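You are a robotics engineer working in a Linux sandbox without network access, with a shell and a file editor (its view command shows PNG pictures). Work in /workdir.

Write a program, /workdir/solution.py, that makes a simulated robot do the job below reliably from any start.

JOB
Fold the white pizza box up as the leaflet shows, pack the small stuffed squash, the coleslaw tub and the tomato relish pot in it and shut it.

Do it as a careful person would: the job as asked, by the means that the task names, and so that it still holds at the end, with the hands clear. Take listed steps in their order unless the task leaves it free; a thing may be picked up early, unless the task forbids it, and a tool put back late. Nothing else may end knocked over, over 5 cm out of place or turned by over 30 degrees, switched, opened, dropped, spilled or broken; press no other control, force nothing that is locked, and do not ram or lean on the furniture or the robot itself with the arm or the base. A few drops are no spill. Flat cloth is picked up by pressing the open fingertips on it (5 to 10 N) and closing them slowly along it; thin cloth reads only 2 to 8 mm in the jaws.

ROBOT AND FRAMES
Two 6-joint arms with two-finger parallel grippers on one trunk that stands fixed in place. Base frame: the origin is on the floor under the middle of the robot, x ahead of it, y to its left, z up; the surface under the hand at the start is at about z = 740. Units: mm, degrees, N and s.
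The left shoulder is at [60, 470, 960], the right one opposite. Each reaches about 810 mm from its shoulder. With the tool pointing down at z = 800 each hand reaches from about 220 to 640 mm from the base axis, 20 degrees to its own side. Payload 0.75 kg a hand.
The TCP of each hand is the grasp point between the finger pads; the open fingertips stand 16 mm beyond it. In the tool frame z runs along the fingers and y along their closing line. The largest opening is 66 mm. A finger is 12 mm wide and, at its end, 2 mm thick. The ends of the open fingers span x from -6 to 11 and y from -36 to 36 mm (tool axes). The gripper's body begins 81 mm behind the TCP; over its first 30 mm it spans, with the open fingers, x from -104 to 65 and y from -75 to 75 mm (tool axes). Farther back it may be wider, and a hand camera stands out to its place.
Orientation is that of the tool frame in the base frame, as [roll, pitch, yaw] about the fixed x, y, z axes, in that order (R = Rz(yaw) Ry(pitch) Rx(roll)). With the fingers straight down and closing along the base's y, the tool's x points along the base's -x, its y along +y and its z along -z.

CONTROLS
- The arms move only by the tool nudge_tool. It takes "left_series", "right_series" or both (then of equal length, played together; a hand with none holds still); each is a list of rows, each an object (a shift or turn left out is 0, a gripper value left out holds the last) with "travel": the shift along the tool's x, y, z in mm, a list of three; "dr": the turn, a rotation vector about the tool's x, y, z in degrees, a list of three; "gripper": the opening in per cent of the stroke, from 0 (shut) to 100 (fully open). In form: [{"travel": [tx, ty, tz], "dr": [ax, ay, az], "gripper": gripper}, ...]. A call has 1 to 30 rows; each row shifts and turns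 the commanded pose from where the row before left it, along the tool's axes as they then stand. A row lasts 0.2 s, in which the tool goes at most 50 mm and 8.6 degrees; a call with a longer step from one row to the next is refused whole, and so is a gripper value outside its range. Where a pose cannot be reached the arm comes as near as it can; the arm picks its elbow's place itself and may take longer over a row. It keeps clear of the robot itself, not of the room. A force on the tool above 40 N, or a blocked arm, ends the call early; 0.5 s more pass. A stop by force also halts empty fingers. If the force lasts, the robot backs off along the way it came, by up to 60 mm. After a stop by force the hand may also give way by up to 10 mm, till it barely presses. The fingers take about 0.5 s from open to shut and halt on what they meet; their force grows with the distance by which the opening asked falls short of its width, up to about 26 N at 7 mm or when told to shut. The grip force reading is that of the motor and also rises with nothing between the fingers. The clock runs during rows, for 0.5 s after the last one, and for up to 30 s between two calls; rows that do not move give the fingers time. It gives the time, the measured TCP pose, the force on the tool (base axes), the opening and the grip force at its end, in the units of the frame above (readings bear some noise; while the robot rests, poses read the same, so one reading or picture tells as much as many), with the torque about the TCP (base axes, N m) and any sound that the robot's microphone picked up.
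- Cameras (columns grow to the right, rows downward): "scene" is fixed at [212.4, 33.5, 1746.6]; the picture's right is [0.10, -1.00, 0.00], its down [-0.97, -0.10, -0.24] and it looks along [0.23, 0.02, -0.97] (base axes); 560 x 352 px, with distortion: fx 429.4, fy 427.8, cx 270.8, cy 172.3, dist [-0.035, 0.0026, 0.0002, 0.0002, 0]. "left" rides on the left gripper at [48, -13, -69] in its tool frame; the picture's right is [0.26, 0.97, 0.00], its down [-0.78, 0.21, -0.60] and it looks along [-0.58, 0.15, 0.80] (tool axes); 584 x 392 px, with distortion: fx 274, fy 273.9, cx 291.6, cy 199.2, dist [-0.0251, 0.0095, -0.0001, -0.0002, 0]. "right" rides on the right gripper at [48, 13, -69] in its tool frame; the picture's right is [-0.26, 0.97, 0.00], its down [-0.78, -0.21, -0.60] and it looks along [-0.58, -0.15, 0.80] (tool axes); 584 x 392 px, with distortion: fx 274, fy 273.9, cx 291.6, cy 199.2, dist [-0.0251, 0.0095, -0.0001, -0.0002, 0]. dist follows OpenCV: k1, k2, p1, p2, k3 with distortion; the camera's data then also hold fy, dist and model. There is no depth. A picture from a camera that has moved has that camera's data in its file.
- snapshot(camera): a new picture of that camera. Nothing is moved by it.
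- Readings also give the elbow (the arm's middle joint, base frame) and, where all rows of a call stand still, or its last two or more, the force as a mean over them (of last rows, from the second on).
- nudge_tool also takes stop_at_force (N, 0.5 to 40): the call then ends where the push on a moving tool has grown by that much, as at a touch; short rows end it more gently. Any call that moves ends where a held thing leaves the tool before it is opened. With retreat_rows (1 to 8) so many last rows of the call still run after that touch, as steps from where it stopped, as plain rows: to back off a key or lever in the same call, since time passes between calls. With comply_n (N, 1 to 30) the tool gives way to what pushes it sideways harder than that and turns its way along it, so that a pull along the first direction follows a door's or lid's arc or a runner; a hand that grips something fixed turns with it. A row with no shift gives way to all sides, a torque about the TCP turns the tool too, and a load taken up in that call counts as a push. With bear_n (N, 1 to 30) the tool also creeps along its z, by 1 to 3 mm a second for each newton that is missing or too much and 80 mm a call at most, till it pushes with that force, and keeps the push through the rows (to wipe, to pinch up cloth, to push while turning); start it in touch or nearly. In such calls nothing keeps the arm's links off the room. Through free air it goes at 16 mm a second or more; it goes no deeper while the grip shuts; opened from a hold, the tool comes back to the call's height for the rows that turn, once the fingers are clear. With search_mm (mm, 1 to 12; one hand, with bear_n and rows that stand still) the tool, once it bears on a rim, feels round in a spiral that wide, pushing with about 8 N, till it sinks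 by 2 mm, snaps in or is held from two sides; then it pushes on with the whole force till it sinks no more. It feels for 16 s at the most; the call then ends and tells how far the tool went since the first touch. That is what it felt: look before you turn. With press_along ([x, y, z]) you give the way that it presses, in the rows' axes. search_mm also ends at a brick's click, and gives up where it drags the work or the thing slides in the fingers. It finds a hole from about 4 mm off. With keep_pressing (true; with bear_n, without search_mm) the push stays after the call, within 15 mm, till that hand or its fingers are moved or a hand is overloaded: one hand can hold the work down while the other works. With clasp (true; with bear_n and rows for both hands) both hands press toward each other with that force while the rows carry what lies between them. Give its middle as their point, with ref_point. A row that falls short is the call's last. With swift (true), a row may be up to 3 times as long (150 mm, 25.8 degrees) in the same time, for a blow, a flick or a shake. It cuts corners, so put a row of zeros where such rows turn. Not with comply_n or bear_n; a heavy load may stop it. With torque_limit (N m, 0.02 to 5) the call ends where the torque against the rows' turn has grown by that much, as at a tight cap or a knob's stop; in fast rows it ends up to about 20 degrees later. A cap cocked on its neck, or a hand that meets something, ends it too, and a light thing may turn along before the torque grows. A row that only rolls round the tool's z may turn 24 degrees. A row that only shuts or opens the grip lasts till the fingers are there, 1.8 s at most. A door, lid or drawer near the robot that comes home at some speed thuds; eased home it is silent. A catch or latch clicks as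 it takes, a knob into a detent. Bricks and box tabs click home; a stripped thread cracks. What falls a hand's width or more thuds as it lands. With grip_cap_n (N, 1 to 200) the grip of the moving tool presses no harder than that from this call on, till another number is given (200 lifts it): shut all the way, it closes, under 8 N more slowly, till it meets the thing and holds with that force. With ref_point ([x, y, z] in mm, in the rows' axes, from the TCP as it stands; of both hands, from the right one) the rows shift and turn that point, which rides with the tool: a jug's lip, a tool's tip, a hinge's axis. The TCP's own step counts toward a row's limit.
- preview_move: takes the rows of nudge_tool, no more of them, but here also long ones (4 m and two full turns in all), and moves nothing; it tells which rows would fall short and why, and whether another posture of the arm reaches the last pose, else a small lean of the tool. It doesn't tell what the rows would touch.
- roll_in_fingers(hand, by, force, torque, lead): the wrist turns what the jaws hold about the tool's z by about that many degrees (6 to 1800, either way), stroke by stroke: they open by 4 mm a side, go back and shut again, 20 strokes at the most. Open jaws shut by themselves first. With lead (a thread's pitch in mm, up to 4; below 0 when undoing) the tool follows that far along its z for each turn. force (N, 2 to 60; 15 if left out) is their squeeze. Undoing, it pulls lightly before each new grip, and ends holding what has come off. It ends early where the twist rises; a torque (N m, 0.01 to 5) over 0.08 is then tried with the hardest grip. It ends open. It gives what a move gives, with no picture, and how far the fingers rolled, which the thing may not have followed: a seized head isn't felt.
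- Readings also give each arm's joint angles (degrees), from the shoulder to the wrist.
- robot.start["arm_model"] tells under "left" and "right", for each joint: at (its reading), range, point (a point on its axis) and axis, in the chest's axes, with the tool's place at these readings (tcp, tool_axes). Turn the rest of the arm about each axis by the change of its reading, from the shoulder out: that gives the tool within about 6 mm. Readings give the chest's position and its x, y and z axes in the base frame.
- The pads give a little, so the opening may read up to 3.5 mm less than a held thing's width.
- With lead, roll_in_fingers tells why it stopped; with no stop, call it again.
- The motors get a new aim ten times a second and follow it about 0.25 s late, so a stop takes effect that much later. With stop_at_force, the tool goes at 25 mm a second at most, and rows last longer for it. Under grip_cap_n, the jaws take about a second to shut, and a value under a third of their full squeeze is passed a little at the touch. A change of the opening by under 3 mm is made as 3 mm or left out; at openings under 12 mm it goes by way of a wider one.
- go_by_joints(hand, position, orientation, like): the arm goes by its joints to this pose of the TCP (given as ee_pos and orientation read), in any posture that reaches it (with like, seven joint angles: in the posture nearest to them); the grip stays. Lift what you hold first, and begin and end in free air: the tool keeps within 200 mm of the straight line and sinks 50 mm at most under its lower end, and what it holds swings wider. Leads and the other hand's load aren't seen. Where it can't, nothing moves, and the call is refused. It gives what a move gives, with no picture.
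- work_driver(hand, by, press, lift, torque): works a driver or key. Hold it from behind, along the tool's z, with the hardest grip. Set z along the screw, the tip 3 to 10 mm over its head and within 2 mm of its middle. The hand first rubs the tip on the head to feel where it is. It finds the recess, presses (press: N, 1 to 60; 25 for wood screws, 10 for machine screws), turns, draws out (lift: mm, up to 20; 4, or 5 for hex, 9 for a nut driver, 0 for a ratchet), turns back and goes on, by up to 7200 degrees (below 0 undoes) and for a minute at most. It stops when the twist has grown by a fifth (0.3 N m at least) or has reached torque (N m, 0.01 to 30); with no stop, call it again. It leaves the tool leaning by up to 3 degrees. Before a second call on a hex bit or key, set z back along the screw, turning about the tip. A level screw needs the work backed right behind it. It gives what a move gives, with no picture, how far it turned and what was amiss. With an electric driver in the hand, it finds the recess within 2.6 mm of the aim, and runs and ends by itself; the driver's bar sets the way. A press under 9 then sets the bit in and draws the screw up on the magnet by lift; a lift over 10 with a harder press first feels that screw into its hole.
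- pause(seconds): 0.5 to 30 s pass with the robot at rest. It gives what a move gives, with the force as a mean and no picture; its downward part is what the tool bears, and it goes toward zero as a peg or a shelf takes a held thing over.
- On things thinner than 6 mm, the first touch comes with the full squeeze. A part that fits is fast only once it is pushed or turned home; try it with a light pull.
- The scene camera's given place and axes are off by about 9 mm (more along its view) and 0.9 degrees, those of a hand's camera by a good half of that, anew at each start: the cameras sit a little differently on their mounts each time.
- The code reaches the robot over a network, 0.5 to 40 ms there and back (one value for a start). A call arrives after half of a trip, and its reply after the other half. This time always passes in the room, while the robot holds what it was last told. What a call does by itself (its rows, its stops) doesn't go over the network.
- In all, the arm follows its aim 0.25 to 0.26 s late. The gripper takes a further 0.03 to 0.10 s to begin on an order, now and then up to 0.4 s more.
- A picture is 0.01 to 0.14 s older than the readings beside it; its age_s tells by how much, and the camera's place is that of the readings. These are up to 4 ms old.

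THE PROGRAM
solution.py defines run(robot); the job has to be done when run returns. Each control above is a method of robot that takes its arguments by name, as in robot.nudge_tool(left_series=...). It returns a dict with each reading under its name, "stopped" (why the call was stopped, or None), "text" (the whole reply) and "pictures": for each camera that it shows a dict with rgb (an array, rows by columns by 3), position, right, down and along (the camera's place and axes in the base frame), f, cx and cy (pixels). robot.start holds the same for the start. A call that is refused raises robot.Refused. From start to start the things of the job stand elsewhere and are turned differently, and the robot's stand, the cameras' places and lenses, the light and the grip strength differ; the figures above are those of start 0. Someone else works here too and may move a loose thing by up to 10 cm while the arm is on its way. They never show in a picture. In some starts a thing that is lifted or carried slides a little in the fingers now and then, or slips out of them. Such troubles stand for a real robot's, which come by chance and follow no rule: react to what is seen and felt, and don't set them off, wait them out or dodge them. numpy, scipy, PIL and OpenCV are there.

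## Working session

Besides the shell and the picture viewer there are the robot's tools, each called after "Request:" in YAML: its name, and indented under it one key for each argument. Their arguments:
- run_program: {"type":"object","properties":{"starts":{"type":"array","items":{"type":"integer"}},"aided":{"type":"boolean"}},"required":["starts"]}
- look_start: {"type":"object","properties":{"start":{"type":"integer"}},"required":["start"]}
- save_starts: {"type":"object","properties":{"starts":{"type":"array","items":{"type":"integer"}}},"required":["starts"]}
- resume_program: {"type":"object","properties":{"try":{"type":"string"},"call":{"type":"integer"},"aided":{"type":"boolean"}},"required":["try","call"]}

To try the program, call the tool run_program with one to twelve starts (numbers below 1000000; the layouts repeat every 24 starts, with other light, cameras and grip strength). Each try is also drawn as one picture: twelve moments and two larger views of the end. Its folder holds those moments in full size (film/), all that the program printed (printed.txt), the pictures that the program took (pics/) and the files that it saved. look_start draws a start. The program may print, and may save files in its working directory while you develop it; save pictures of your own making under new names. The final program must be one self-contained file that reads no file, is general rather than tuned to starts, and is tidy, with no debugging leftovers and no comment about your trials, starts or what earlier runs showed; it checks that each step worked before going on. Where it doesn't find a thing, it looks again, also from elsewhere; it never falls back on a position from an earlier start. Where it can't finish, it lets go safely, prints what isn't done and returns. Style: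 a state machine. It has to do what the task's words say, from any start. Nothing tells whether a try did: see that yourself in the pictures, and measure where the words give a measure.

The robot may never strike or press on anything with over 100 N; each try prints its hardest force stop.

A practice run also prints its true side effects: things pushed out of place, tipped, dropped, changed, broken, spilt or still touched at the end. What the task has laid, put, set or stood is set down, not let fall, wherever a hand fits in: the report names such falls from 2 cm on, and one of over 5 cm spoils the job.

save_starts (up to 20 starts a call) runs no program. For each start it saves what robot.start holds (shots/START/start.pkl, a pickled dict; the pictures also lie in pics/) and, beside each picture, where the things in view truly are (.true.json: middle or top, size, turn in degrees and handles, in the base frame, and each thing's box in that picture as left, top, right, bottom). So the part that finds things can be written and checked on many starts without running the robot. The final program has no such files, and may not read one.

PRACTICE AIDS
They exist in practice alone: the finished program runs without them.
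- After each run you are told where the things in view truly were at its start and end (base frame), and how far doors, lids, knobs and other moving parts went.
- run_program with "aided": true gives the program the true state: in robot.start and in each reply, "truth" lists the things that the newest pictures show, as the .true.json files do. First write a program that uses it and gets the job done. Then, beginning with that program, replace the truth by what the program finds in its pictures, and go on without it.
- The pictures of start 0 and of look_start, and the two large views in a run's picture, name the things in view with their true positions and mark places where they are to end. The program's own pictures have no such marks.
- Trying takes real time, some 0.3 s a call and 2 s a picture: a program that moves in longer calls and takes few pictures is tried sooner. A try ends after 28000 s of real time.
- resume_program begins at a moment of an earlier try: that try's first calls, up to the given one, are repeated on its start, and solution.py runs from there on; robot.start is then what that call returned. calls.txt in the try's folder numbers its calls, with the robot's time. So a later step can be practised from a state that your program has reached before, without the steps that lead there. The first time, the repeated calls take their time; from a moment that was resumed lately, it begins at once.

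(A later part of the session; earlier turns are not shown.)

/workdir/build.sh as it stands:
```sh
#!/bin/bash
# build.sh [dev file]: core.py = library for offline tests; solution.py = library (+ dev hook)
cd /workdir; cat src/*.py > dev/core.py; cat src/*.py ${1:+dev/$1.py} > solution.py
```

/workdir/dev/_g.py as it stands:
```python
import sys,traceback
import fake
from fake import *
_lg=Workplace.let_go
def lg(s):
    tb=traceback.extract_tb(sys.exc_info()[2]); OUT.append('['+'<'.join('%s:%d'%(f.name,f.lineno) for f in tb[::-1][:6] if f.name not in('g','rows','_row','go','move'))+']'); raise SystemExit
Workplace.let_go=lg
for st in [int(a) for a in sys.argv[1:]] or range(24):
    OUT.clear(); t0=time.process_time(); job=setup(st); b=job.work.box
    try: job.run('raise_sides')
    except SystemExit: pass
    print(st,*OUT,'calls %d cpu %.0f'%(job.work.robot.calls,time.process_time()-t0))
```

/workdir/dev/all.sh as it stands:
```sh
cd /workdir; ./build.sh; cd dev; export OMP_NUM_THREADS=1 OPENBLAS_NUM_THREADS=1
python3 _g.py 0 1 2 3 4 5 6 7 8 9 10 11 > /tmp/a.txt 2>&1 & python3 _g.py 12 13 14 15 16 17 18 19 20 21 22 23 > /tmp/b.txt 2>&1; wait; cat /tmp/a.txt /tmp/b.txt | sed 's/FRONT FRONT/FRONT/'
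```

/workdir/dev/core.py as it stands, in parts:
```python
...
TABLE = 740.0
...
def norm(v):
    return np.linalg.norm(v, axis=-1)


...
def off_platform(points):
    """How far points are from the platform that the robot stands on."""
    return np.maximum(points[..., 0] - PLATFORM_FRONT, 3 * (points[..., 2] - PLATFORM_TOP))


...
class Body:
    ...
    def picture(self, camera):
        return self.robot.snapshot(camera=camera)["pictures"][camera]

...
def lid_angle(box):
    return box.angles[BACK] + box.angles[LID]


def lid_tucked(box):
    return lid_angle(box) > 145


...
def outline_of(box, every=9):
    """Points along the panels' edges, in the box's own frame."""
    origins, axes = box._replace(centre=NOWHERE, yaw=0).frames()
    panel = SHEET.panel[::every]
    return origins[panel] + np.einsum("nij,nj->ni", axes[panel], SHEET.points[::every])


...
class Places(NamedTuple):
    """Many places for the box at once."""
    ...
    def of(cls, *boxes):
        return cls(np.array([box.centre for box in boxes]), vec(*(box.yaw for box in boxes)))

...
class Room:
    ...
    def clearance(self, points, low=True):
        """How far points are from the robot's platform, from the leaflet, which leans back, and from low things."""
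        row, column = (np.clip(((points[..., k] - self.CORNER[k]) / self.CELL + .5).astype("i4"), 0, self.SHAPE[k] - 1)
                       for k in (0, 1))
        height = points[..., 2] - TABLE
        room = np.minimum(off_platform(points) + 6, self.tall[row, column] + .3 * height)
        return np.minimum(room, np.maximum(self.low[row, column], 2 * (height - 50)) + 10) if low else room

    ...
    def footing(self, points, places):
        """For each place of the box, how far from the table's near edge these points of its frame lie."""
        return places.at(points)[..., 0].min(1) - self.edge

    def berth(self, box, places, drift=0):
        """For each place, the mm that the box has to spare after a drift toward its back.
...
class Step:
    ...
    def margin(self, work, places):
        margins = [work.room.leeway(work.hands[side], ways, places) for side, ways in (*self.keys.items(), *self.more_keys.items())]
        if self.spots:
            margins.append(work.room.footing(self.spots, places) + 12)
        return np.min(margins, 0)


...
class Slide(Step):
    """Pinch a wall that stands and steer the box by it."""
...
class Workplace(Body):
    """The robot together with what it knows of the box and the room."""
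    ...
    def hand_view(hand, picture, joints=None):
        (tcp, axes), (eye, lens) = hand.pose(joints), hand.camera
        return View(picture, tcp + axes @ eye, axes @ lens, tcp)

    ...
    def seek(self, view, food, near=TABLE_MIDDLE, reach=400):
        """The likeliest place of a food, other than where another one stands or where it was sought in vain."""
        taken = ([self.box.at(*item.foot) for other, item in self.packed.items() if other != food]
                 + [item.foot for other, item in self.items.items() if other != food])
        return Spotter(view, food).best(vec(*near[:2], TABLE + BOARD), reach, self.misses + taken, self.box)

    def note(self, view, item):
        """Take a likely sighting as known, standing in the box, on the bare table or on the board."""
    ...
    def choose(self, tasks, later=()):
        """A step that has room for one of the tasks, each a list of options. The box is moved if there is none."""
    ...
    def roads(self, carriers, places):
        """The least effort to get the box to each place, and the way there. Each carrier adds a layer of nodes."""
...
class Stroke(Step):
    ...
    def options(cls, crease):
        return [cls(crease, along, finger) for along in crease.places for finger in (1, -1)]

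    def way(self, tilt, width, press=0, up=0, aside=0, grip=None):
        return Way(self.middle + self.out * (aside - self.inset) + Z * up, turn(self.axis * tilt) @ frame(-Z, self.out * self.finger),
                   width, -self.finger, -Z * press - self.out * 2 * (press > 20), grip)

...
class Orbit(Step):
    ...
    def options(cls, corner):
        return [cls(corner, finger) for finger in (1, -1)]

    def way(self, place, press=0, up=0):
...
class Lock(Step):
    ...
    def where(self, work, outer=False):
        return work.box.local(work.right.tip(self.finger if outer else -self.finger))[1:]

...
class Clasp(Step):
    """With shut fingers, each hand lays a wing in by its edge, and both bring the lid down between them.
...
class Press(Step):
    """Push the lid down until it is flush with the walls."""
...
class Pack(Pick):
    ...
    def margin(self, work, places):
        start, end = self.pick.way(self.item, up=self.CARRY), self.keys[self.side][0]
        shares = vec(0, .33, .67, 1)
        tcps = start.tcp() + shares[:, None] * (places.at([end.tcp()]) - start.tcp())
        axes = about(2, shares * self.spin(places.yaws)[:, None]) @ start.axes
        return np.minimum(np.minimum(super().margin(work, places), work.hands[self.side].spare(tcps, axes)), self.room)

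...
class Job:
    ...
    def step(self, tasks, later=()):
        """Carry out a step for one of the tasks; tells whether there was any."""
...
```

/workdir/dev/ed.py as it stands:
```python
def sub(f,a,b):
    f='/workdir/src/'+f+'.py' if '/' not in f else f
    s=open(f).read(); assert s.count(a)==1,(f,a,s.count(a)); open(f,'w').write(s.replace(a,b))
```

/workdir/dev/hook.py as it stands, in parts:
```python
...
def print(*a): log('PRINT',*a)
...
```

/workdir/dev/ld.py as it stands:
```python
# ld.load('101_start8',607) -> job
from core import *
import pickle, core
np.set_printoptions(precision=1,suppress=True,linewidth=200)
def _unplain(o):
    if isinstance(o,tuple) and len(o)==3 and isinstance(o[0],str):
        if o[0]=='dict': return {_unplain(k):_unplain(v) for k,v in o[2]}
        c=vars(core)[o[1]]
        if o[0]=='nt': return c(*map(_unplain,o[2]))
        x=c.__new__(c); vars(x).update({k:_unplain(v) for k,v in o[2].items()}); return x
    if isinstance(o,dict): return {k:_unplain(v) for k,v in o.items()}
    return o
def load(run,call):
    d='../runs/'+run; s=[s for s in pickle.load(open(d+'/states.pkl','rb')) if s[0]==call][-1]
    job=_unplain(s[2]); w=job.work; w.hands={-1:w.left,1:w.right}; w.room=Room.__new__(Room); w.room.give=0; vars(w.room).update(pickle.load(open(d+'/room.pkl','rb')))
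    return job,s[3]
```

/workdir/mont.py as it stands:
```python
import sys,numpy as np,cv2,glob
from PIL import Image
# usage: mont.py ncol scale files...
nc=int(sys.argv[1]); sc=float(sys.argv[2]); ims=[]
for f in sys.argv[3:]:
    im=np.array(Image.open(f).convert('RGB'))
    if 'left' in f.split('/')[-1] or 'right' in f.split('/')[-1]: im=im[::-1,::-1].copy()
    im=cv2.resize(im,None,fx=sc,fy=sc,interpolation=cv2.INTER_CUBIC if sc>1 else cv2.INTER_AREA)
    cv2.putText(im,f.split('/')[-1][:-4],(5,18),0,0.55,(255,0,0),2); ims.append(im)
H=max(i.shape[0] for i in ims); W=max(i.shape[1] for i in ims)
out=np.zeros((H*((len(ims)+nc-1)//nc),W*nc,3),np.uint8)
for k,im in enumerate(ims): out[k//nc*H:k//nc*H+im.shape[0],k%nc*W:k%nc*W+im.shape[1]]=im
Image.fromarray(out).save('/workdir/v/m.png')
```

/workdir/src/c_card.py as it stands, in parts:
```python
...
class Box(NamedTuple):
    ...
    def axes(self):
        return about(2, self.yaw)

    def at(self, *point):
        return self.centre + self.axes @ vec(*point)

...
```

```bash
cd /workdir; ls runs/106_start89/pics | head -40 | tr '\n' ' '; python3 mont.py 2 1 $(ls runs/106_start89/pics/*.png | sed -n '19p;28p'); ls runs/107_start94/pics | tail -50 | tr '\n' ' '
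```

```text
531_right.json 531_right.png 534_left.json 534_left.png 536_left.json 536_left.png 538_left.json 538_left.png 540_left.json 540_left.png 542_left.json 542_left.png 544_left.json 544_left.png 546_left.json 546_left.png 550_right.json 550_right.png 561_right.json 561_right.png 576_left.json 576_left.png 578_left.json 578_left.png 580_scene.json 580_scene.png 582_right.json 582_right.png 584_right.json 584_right.png 593_right.json 593_right.png 596_left.json 596_left.png 599_scene.json 599_scene.png 601_left.json 601_left.png 603_left.json 603_left.png 790_scene.json 790_scene.png 797_right.json 797_right.png 803_right.json 803_right.png 805_right.json 805_right.png 810_scene.json 810_scene.png 817_right.json 817_right.png 823_right.json 823_right.png 826_left.json 826_left.png 833_scene.json 833_scene.png 839_scene.json 839_scene.png 841_right.json 841_right.png 847_right.json 847_right.png 849_right.json 849_right.png 856_right.json 856_right.png 858_right.json 858_right.png 860_left.json 860_left.png 876_right.json 876_right.png 880_right.json 880_right.png 886_right.json 886_right.png 888_right.json 888_right.png 890_left.json 890_left.png 917_right.json 917_right.png 919_right.json 919_right.png 921_right.json 921_right.png 931_right.json 931_right.png 
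```

```bash
cd /workdir; python3 mont.py 2 1 runs/106_start89/pics/596_left.png runs/107_start94/pics/{839_scene,847_right,849_right,919_right,921_right,931_right,858_right}.png
```

```text
(no output)
```

View /workdir/v/m.png

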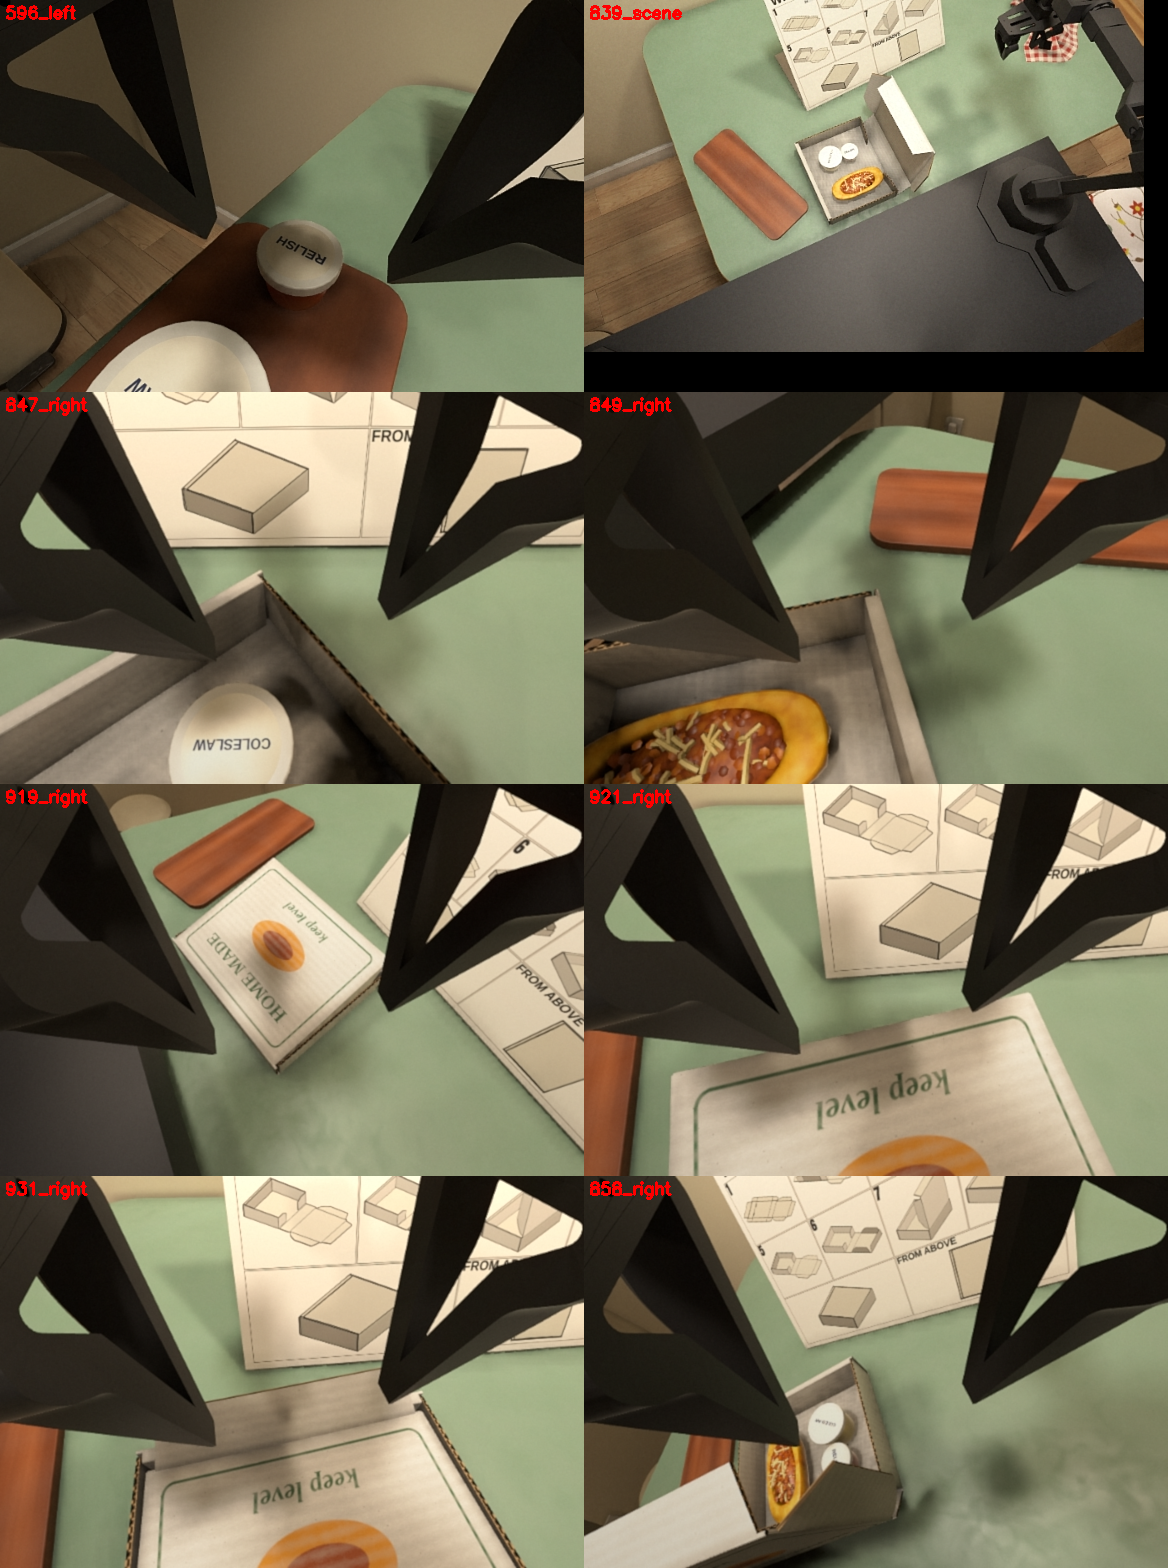

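```bash
cd /workdir; ./build.sh; cd dev; cat > _a.py <<'E'
from ld import *
import shutil,os
job,tr=load('107_start94',780); w=job.work; r=w.room; print('give',r.give,w.right.caution)
r.give=5
def carry(s,work,path):
    print(s.side,s.way.point,s.way.axes[:,0])
    for b in path:
        P=Places.of(b); o=P.at(outline_of(b))[0]; op=off_platform(o); i=op.argmin()
        print(b.centre[:2],round(b.yaw),'berth %.0f'%r.berth(b,P)[0],'plat %.0f'%op.min(),o[i],outline_of(b)[i],'hand %.0f'%s.margin(work,P)[0])
    raise SystemExit
Slide.carry=carry; Workplace.enlist=lambda s,x:0
w.choose([[Clasp(w.box)]])
E
python3 _a.py; cd ..;  sed -n 1,80p src/c_card.py
```

```text
give 0 6
1 [101.5  40.   28. ] [ 0. -1.  0.]
[ 314.8 -154.5] 0 berth 24 plat 20 [ 191.6 -256.   819.5] [-122.8 -102.    79.5] hand 71
[ 314.8 -156.7] -10 berth 20 plat 4 [ 175.8 -235.2  819.5] [-122.8 -102.    79.5] hand 53
[ 316.1 -163.4] -20 berth 10 plat -6 [ 165.6 -216.6  819.5] [-122.8 -102.    79.5] hand 57
[ 318.8 -174.5] -30 berth 5 plat -11 [ 161.3 -200.8  819.5] [-122.8 -102.    79.5] hand 57
[ 322.8 -185.6] -40 berth 7 plat -9 [ 163.2 -184.1  819.5] [-122.8 -102.    79.5] hand 32
[ 324.1 -194.5] -50 berth 11 plat -5 [ 167.2 -165.3  819.5] [-122.8 -102.    79.5] hand 36
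[ 321.4 -203.4] -60 berth 11 plat -5 [ 167.3 -179.4  815.3] [ -97.3 -121.9   75.3] hand 44
[ 314.8 -214.5] -70 berth 11 plat -5 [ 167.2 -164.1  815.3] [ -97.3 -121.9   75.3] hand 56


# ---------------------------------------------------------------- the box

CARD = 2.8
SIDE_X, WALL_Y, EAR_Y, WALL = 101.5, 86.6, 83.3, 49.0
LID_X, LID_LENGTH = 97.3, 163.1
(BASE, NEAR_SIDE, FAR_SIDE, NEAR_FRONT_EAR, FAR_FRONT_EAR, NEAR_BACK_EAR, FAR_BACK_EAR,
 FRONT, TOP, INNER, BACK, LID, NEAR_WING, FAR_WING, FLAP) = range(15)
SIDES = {-1: NEAR_SIDE, 1: FAR_SIDE}
WINGS = {-1: NEAR_WING, 1: FAR_WING}
EARS = {(-1, 1): NEAR_FRONT_EAR, (1, 1): FAR_FRONT_EAR, (-1, -1): NEAR_BACK_EAR, (1, -1): FAR_BACK_EAR}


class Panel(NamedTuple):
    """A panel of the flat blank: x points away from the robot and y to the front wall."""
    parent: int
    crease: np.ndarray
    out: np.ndarray
    outline: np.ndarray


def blank():
    def panel(parent, crease, out, outline, sx=1):
        flip = vec(sx, 1, 1)
        return Panel(parent, vec(*crease, CARD / 2) * flip, out * flip, (np.array(outline) * flip[:2])[::sx])

    def strip(near, near_y, far, far_y):
        return [(near, near_y), (far, far_y), (-far, far_y), (-near, near_y)]

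    def pair(parent, crease, out, outline):
        return [panel(parent[sx] if isinstance(parent, dict) else parent, crease, out, outline, sx)
                for sx in (-1, 1)]

    return [
        panel(BASE, (0, 0), X, strip(SIDE_X, -WALL_Y, SIDE_X, WALL_Y)),
        *pair(BASE, (SIDE_X, 0), X, [(SIDE_X, -EAR_Y), (150.1, -EAR_Y), (150.1, EAR_Y), (SIDE_X, EAR_Y)]),
        *pair(SIDES, (126, EAR_Y), Y, [(104.4, EAR_Y), (148.2, EAR_Y), (148.2, 122), (138.2, 142.4), (104.4, 142.4)]),
        *pair(SIDES, (126, -EAR_Y), -Y,
              [(104.4, -140.1), (138.3, -140.1), (148.2, -120), (148.2, -EAR_Y), (104.4, -EAR_Y)]),
        panel(BASE, (0, WALL_Y), Y, strip(SIDE_X, WALL_Y, SIDE_X, 135.6)),
        panel(FRONT, (0, 135.6), Y, strip(98.5, 135.6, 98.1, 142.4)),
        panel(TOP, (0, 142.4), Y, strip(98.1, 142.4, 95.7, 188.6)),
        panel(BASE, (0, -WALL_Y), -Y, strip(SIDE_X, -135.6, SIDE_X, -WALL_Y)),
        panel(BACK, (0, -135.6), -Y, strip(LID_X, -298.7, LID_X, -135.6)),
        *pair(LID, (LID_X, -232), X, [(LID_X, -292), (137.5, -276), (137.5, -186.5), (128.5, -169.5), (121, -158),
                                      (113, -149.5), (105, -144.5), (LID_X, -142.6)]),
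        panel(LID, (0, -298.7), -Y, strip(80.4, -339.2, 92, -298.7))]


PANELS = blank()
TABS = [np.array([(39, 188.6), (73, 188.6), (73, 191.5), (39, 191.5)])[::sx] * (sx, 1) for sx in (-1, 1)]
SLOTS = [np.array([(38, 77), (38, 81.5), (74, 81.5), (74, 77)])[::sx] * (sx, 1) for sx in (-1, 1)]


def carried_by():
    """Which panels (rows) each crease (columns) carries."""
    table = np.eye(len(PANELS))
    for index, panel in enumerate(PANELS):
        table[index] = np.maximum(table[index], table[panel.parent])
    table[:, BASE] = 0
    return table


CARRIED = carried_by()


class Box(NamedTuple):
    """Where the box lies, how far each crease is bent, and how well that is known."""
    centre: np.ndarray
    yaw: float
    angles: np.ndarray = np.zeros(len(PANELS))
    doubts: np.ndarray = np.full(len(PANELS), .7)

    @property
    def axes(self):
        return about(2, self.yaw)

    def at(self, *point):
        return self.centre + self.axes @ vec(*point)
```

```bash
cd /workdir/dev; cat > _f.py <<'E'
from ed import sub
sub('e_room','''        return np.minimum(self.clearance(places.at(outline_of(box) - Y * drift)).min(1) + 5 + self.give,
                          self.footing(floor, places) + 40)
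''','''        points = places.at(outline_of(box) - Y * drift)
        spare = np.minimum(self.clearance(points) + 5 + self.give, off_platform(points) + np.where(points[..., 2] > TABLE + 55, 2, 11))
        return np.minimum(spare.min(1), self.footing(floor, places) + 40)
''')
sub('f_work','effort, previous = self.roads(carriers, places)','effort, previous = self.roads(carriers, places, berth)')
sub('f_work','def roads(self, carriers, places):','def roads(self, carriers, places, berth):')
sub('f_work','''            strain, held = 1 + np.clip(30 - margin, 0, 25) / 10, np.flatnonzero(margin > 8)
''','''            strain, held = 1 + np.clip(30 - margin, 0, 25) / 10 + np.clip(12 - berth, 0, 12) / 6, np.flatnonzero(margin > 8)
''')
sub('j_main','''        if not lid_tucked(self.work.box):
            return "tuck_lid"
        if lid_angle(self.work.box) > 174:
            return "clear_hands"
        self.step([Press.options()])
        return "press_lid"
''','''        if not lid_tucked(self.work.box):
            return "tuck_lid"
        self.step([Press.options()])
        return "clear_hands" if lid_angle(self.work.box) > 174 else "press_lid"
''')
sub('f_work','''        view = self.hand_view(hand, self.picture(hand.name))
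        return self.note(view, self.seek(view, item.food, item.foot, 120))
''','''        view = self.hand_view(hand, self.picture(hand.name))
        seen = self.seek(view, item.food, item.foot, 120)
        confirms = item.score > .9 and norm((seen.foot - item.foot)[:2]) < 8
        return self.note(view, seen._replace(score=seen.score + .25 * confirms))
''')
E
python3 _f.py; cd ..; bash dev/all.sh
```

```text
0 SIDES >389,-216,-5 >433,-214,-25 EARS >364,-200,-5 ROLL FRONT FRONT >350,-195,-5 Lock!20 EARS FLAPS >478,-65,-25 LID >454,-85,5 PACK >370,15,-5 reL14/0 coL0/0 sqL0/0 LID >382,-125,-55 LID HANDS calls 404 cpu 10
1 SIDES >407,-233,11 >446,-257,-29 EARS ROLL >430,-281,-9 FRONT FRONT EARS FLAPS >468,-65,-29 >540,-65,-19 LID >456,-85,1 PACK >396,-5,1 reL21/0 coL14/0 sqFL38/-18 sqL21/0 LID >432,-125,-59 LID HANDS calls 410 cpu 11
2 SIDES >428,-205,-24 EARS >359,-212,-4 ROLL FRONT FRONT EARS FLAPS >378,-276,36 LID >378,-136,-4 PACK >366,4,-104 reL0/0 coL14/0 sqL0/0 LID >402,-116,-54 LID HANDS calls 392 cpu 11
3 SIDES >453,-229,-31 EARS >394,-257,-11 ROLL FRONT FRONT EARS FLAPS >526,-100,-31 LID >418,-100,-11 PACK >370,-20,-11 reL21/0 coL14/0 sqL0/0 LID >382,-140,-61 LID HANDS calls 392 cpu 12
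4 SIDES >411,-187,-17 EARS >428,-181,-17 ROLL >332,-141,13 FRONT FRONT >323,-136,23 EARS FLAPS >450,-62,-27 >462,18,-7 LID >402,-82,-7 PACK reR38/0 >366,-2,13 coL0/0 sqL0/0 LID >378,-142,-57 LID HANDS calls 409 cpu 12
5 SIDES >408,-189,-18 EARS >369,-192,12 ROLL FRONT FRONT EARS FLAPS >370,-295,42 LID >334,-135,2 PACK >310,-35,2 reL14/0 coL0/0 sqL0/0 LID >382,-155,-68 LID HANDS calls 392 cpu 9
6 SIDES EARS >446,-211,-27 ROLL >374,-211,13 FRONT FRONT EARS FLAPS >365,-274,43 LID >341,-134,3 PACK reR14/0 coR27/0 sqL27/0 LID >389,-134,-57 LID HANDS calls 388 cpu 7
7 SIDES >356,-144,-1 >412,-164,-21 EARS >343,-189,-1 ROLL FRONT FRONT >331,-144,19 EARS FLAPS >443,-31,-21 >467,9,-11 LID >407,-71,-11 PACK >359,9,-11 reL14/0 coL0/0 sqL0/0 LID >371,-151,-71 LID HANDS calls 410 cpu 9
8 SIDES >363,-171,30 Stro2!23 Stro2!23 >363,-138,30 Stro1!24 >366,-176,30 >462,-396,30 >377,-230,-10 EARS >339,-248,10 >399,-148,0 >375,-128,-10 ROLL >339,-188,10 FRONT FRONT EARS FLAPS >386,-351,30 LID >338,-131,0 PACK >338,-31,-100 reL0/0 coL14/0 sqL0/0 LID >374,-151,-70 LID HANDS calls 430 cpu 9
9 SIDES >412,-199,-14 >372,-201,-4 EARS >428,-219,-24 ROLL >404,-259,-4 FRONT FRONT EARS FLAPS >327,-423,26 >447,-123,-34 LID >339,-143,-4 PACK reR14/0 coR21/0 sqL27/0 LID >375,-163,-64 LID HANDS calls 404 cpu 6
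10 SIDES >359,-126,-5 >415,-163,-15 EARS >339,-205,5 ROLL FRONT FRONT EARS FLAPS >428,-50,-25 >440,-30,-5 LID >380,-70,-5 PACK reR27/0 coL21/0 sqL21/0 LID >368,-170,-75 LID HANDS calls 398 cpu 6
11 SIDES >431,-195,-24 EARS ROLL >357,-204,6 FRONT FRONT EARS FLAPS >484,-68,-24 LID >424,-88,-14 PACK >376,-8,-14 reL21/0 coL14/0 sqFL38/-9 sqL21/0 LID >412,-128,-64 LID HANDS calls 398 cpu 9
12 SIDES >454,-224,-30 EARS >408,-252,0 ROLL FRONT FRONT EARS FLAPS >456,-77,-30 >516,-57,-10 LID >420,-97,-10 PACK reR38/0 >396,-37,0 coL14/0 sqL21/0 LID >432,-137,-60 LID HANDS calls 398 cpu 10
13 SIDES >363,-148,23 >362,-153,23 >476,-316,43 EARS >398,-270,43 >446,-70,-7 ROLL >422,-150,33 FRONT FRONT EARS FLAPS >445,-44,-27 >457,16,-7 LID >433,-64,3 PACK >361,16,-7 reL14/0 coL0/0 sqL14/0 LID >397,-124,-57 LID HANDS calls 421 cpu 10
14 SIDES >425,-198,-21 EARS >355,-223,-1 ROLL FRONT FRONT EARS FLAPS >462,-88,-21 >450,-68,-11 LID PACK >354,-68,-11 >330,-48,-11 reL21/0 coL14/0 sqL0/0 LID >378,-148,-61 LID HANDS calls 399 cpu 9
15 SIDES >379,-167,20 >449,-177,-30 EARS >391,-205,40 ROLL FRONT FRONT >436,-156,40 EARS FLAPS >456,-74,-10 LID PACK >360,6,-10 reL14/0 coL14/0 sqL0/0 LID >396,-134,-60 LID HANDS calls 398 cpu 10
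16 SIDES >356,-213,7 >426,-114,-23 EARS >321,-161,7 ROLL FRONT FRONT EARS FLAPS >425,-25,-23 >461,-45,-13 LID >389,-45,-13 PACK >365,-45,-33 >353,-5,-93 reL0/0 coL14/0 sqL0/0 LID >365,-85,-43 LID HANDS calls 411 cpu 9
17 SIDES >366,-187,13 >411,-193,-17 EARS >330,-158,3 ROLL FRONT FRONT >343,-113,33 EARS FLAPS >430,-35,-27 LID >394,-75,-7 PACK reL38/0 coL21/0 sqL21/0 LID >382,-155,-67 LID HANDS calls 396 cpu 6
18 SIDES >479,-278,-41 EARS ROLL >410,-300,-1 FRONT FRONT EARS FLAPS >421,-405,19 LID >373,-165,-1 PACK >397,-185,-1 reR14/0 coR27/0 sqFL21/-18 sqR27/0 LID >397,-185,-61 LID HANDS calls 400 cpu 10
19 SIDES >383,-214,-6 EARS >451,-211,-16 ROLL >415,-251,4 FRONT FRONT EARS FLAPS >372,-415,24 LID >360,-135,-6 PACK reR21/0 coR27/0 sqL27/0 LID >372,-155,-66 LID HANDS calls 392 cpu 5
20 SIDES >413,-204,-11 >458,-259,-31 EARS ROLL >435,-287,-11 FRONT FRONT EARS FLAPS >543,-90,-21 LID >435,-70,9 PACK >411,10,9 reL21/0 coL14/0 sqL21/0 LID >423,-130,-61 LID HANDS calls 398 cpu 11
21 SIDES >368,-195,6 >424,-198,-24 EARS >319,-164,6 ROLL FRONT FRONT >356,-139,26 EARS FLAPS >438,-44,-24 LID PACK >366,-24,-24 reL21/0 coL14/0 sqL0/0 LID >378,-124,-54 LID HANDS calls 397 cpu 9
22 SIDES Stro2!17 >316,-292,-2 Stro2!17 >321,-252,-2 Stro2!17 Stro2!21 >391,-251,-2 Stro1!8 Stro1!12 Stro1!16 Stro1!19 EARS >383,-252,-2 Orbi!24 >359,-272,-12 >311,-272,8 Orbi!21 >299,-252,8 Orbi!21 >371,-252,-12 Orbi!17 ROLL FRONT FRONT >356,-226,-2 EARS FLAPS >330,-416,18 LID >330,-156,-2 PACK reR0/0 coR14/0 >342,-136,18 sqL27/0 LID >354,-176,-82 Clas!12 LID HANDS calls 434 cpu 7
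23 SIDES >396,-187,8 >394,-189,8 >500,-171,-32 EARS >418,-319,-12 ROLL FRONT FRONT >415,-194,18 EARS FLAPS >538,-81,-22 LID >418,-101,-12 PACK >394,-1,-2 reL21/0 coL14/0 sqL0/0 LID >430,-121,-62 LID HANDS calls 408 cpu 10
```

```bash
cd /workdir; ls; cat build.sh; wc -l src/*; cat sum.py
```

```text
build.sh
dev
last.sh
mk.sh
mont.py
pics
res.py
runs
seg.sh
shots
sol_100.py
solution.py
src
src_093
src_099
st.py
start0
sum.py
v
#!/bin/bash
# build.sh [dev file]: core.py = library for offline tests; solution.py = library (+ dev hook)
cd /workdir; cat src/*.py > dev/core.py; cat src/*.py ${1:+dev/$1.py} > solution.py
    93 src/a_geom.py
   364 src/b_arm.py
   191 src/c_card.py
   264 src/d_see.py
   126 src/e_room.py
   413 src/f_work.py
   393 src/g_fold.py
   216 src/h_lid.py
   277 src/i_pack.py
   128 src/j_main.py
  2465 total
# sum.py RUN [starts]: one short line for each state visit
import sys,glob,re
for d in sorted(glob.glob('runs/%s_start*'%sys.argv[1]),key=lambda d:int(d.split('start')[1])):
    if sys.argv[2:] and d.split('start')[1] not in sys.argv[2:]: continue
    o=[]; last=None; cur=None
    for l in open(d+'/out.txt'):
        if l.startswith('=='):
            n,c=l.split()[1],l.split()[3]
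            o.append((' %s'%n.upper().split('_')[-1] if n!=last else '')+'|'+c); last=n
        elif l.startswith(' STEP'):
            m=re.search(r"STEP (\w+) (.*) margin (\S+)",l); c=re.search(r"'crease': '(\w+)'",l); cur=c and c[1]
            if m[1]=='Clasp' or m[1]=='Press': cur='l'
            o.append((c and c[1] or m[1][:3])+('!'+m[3] if int(m[3])<25 else ''))
        elif l.startswith(' CARRY'): m=re.search(r'CARRY (\w).*-> \[(\S+?)\.\d (\S+?)\.\d\] (\S+)',l); o.append('>%s%s,%s,%s'%m.groups())
        elif l.startswith('  LOOK'):
            if 'FAILED' in l: o.append('?')
            else:
                m=re.search(r'err \[(\S+) (\S+)\] (\S+)',l)
                if m and 'scene' not in l and (max(abs(float(m[1])),abs(float(m[2])))>9 or abs(float(m[3]))>3): o.append('ERR(%s,%s,%s)'%m.groups())
                for n,a,t in re.findall(r'(\w+) (-?\d+)\((-?\d+)\)~',l):
                    if n==cur or abs(int(a)-int(t))>9: o.append(('%s=%s'%(n,t) if n!=cur else t) +('' if abs(int(a)-int(t))<5 else '[est %s]'%a)) if not o[-1].endswith(']') or n==cur else 0
        elif l.startswith('  SPOT'):
            m=re.search(r'SPOT \d+ (\w).*? (\w\w)\w*( \w+)? (-?\d\.\d\d).*?(err \[(\S+) (\S+)\].*)?$',l.strip()); o.append('%s:%s%s'%(m[2],m[4][1:],'(%.0f,%.0f)'%(float(m[6]),float(m[7])) if m[5] else ''))
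        elif l.startswith('  STOP'): o.append('S'+(re.search(r'at (\d+) N',l)[1] if ' N ' in l else 'h'))
        elif l.startswith('PRINT'): o.append('"'+l.split(':')[-1].strip()[:40]+'"')
        elif l.startswith('   heard'): o.append('<'+l[10:].strip()[:24]+'>')
        elif l.startswith(('END','Trace')): o.append('\n  '+l.strip())
    print(d.split('start')[1],' '.join(o).replace(' |','|'))
```

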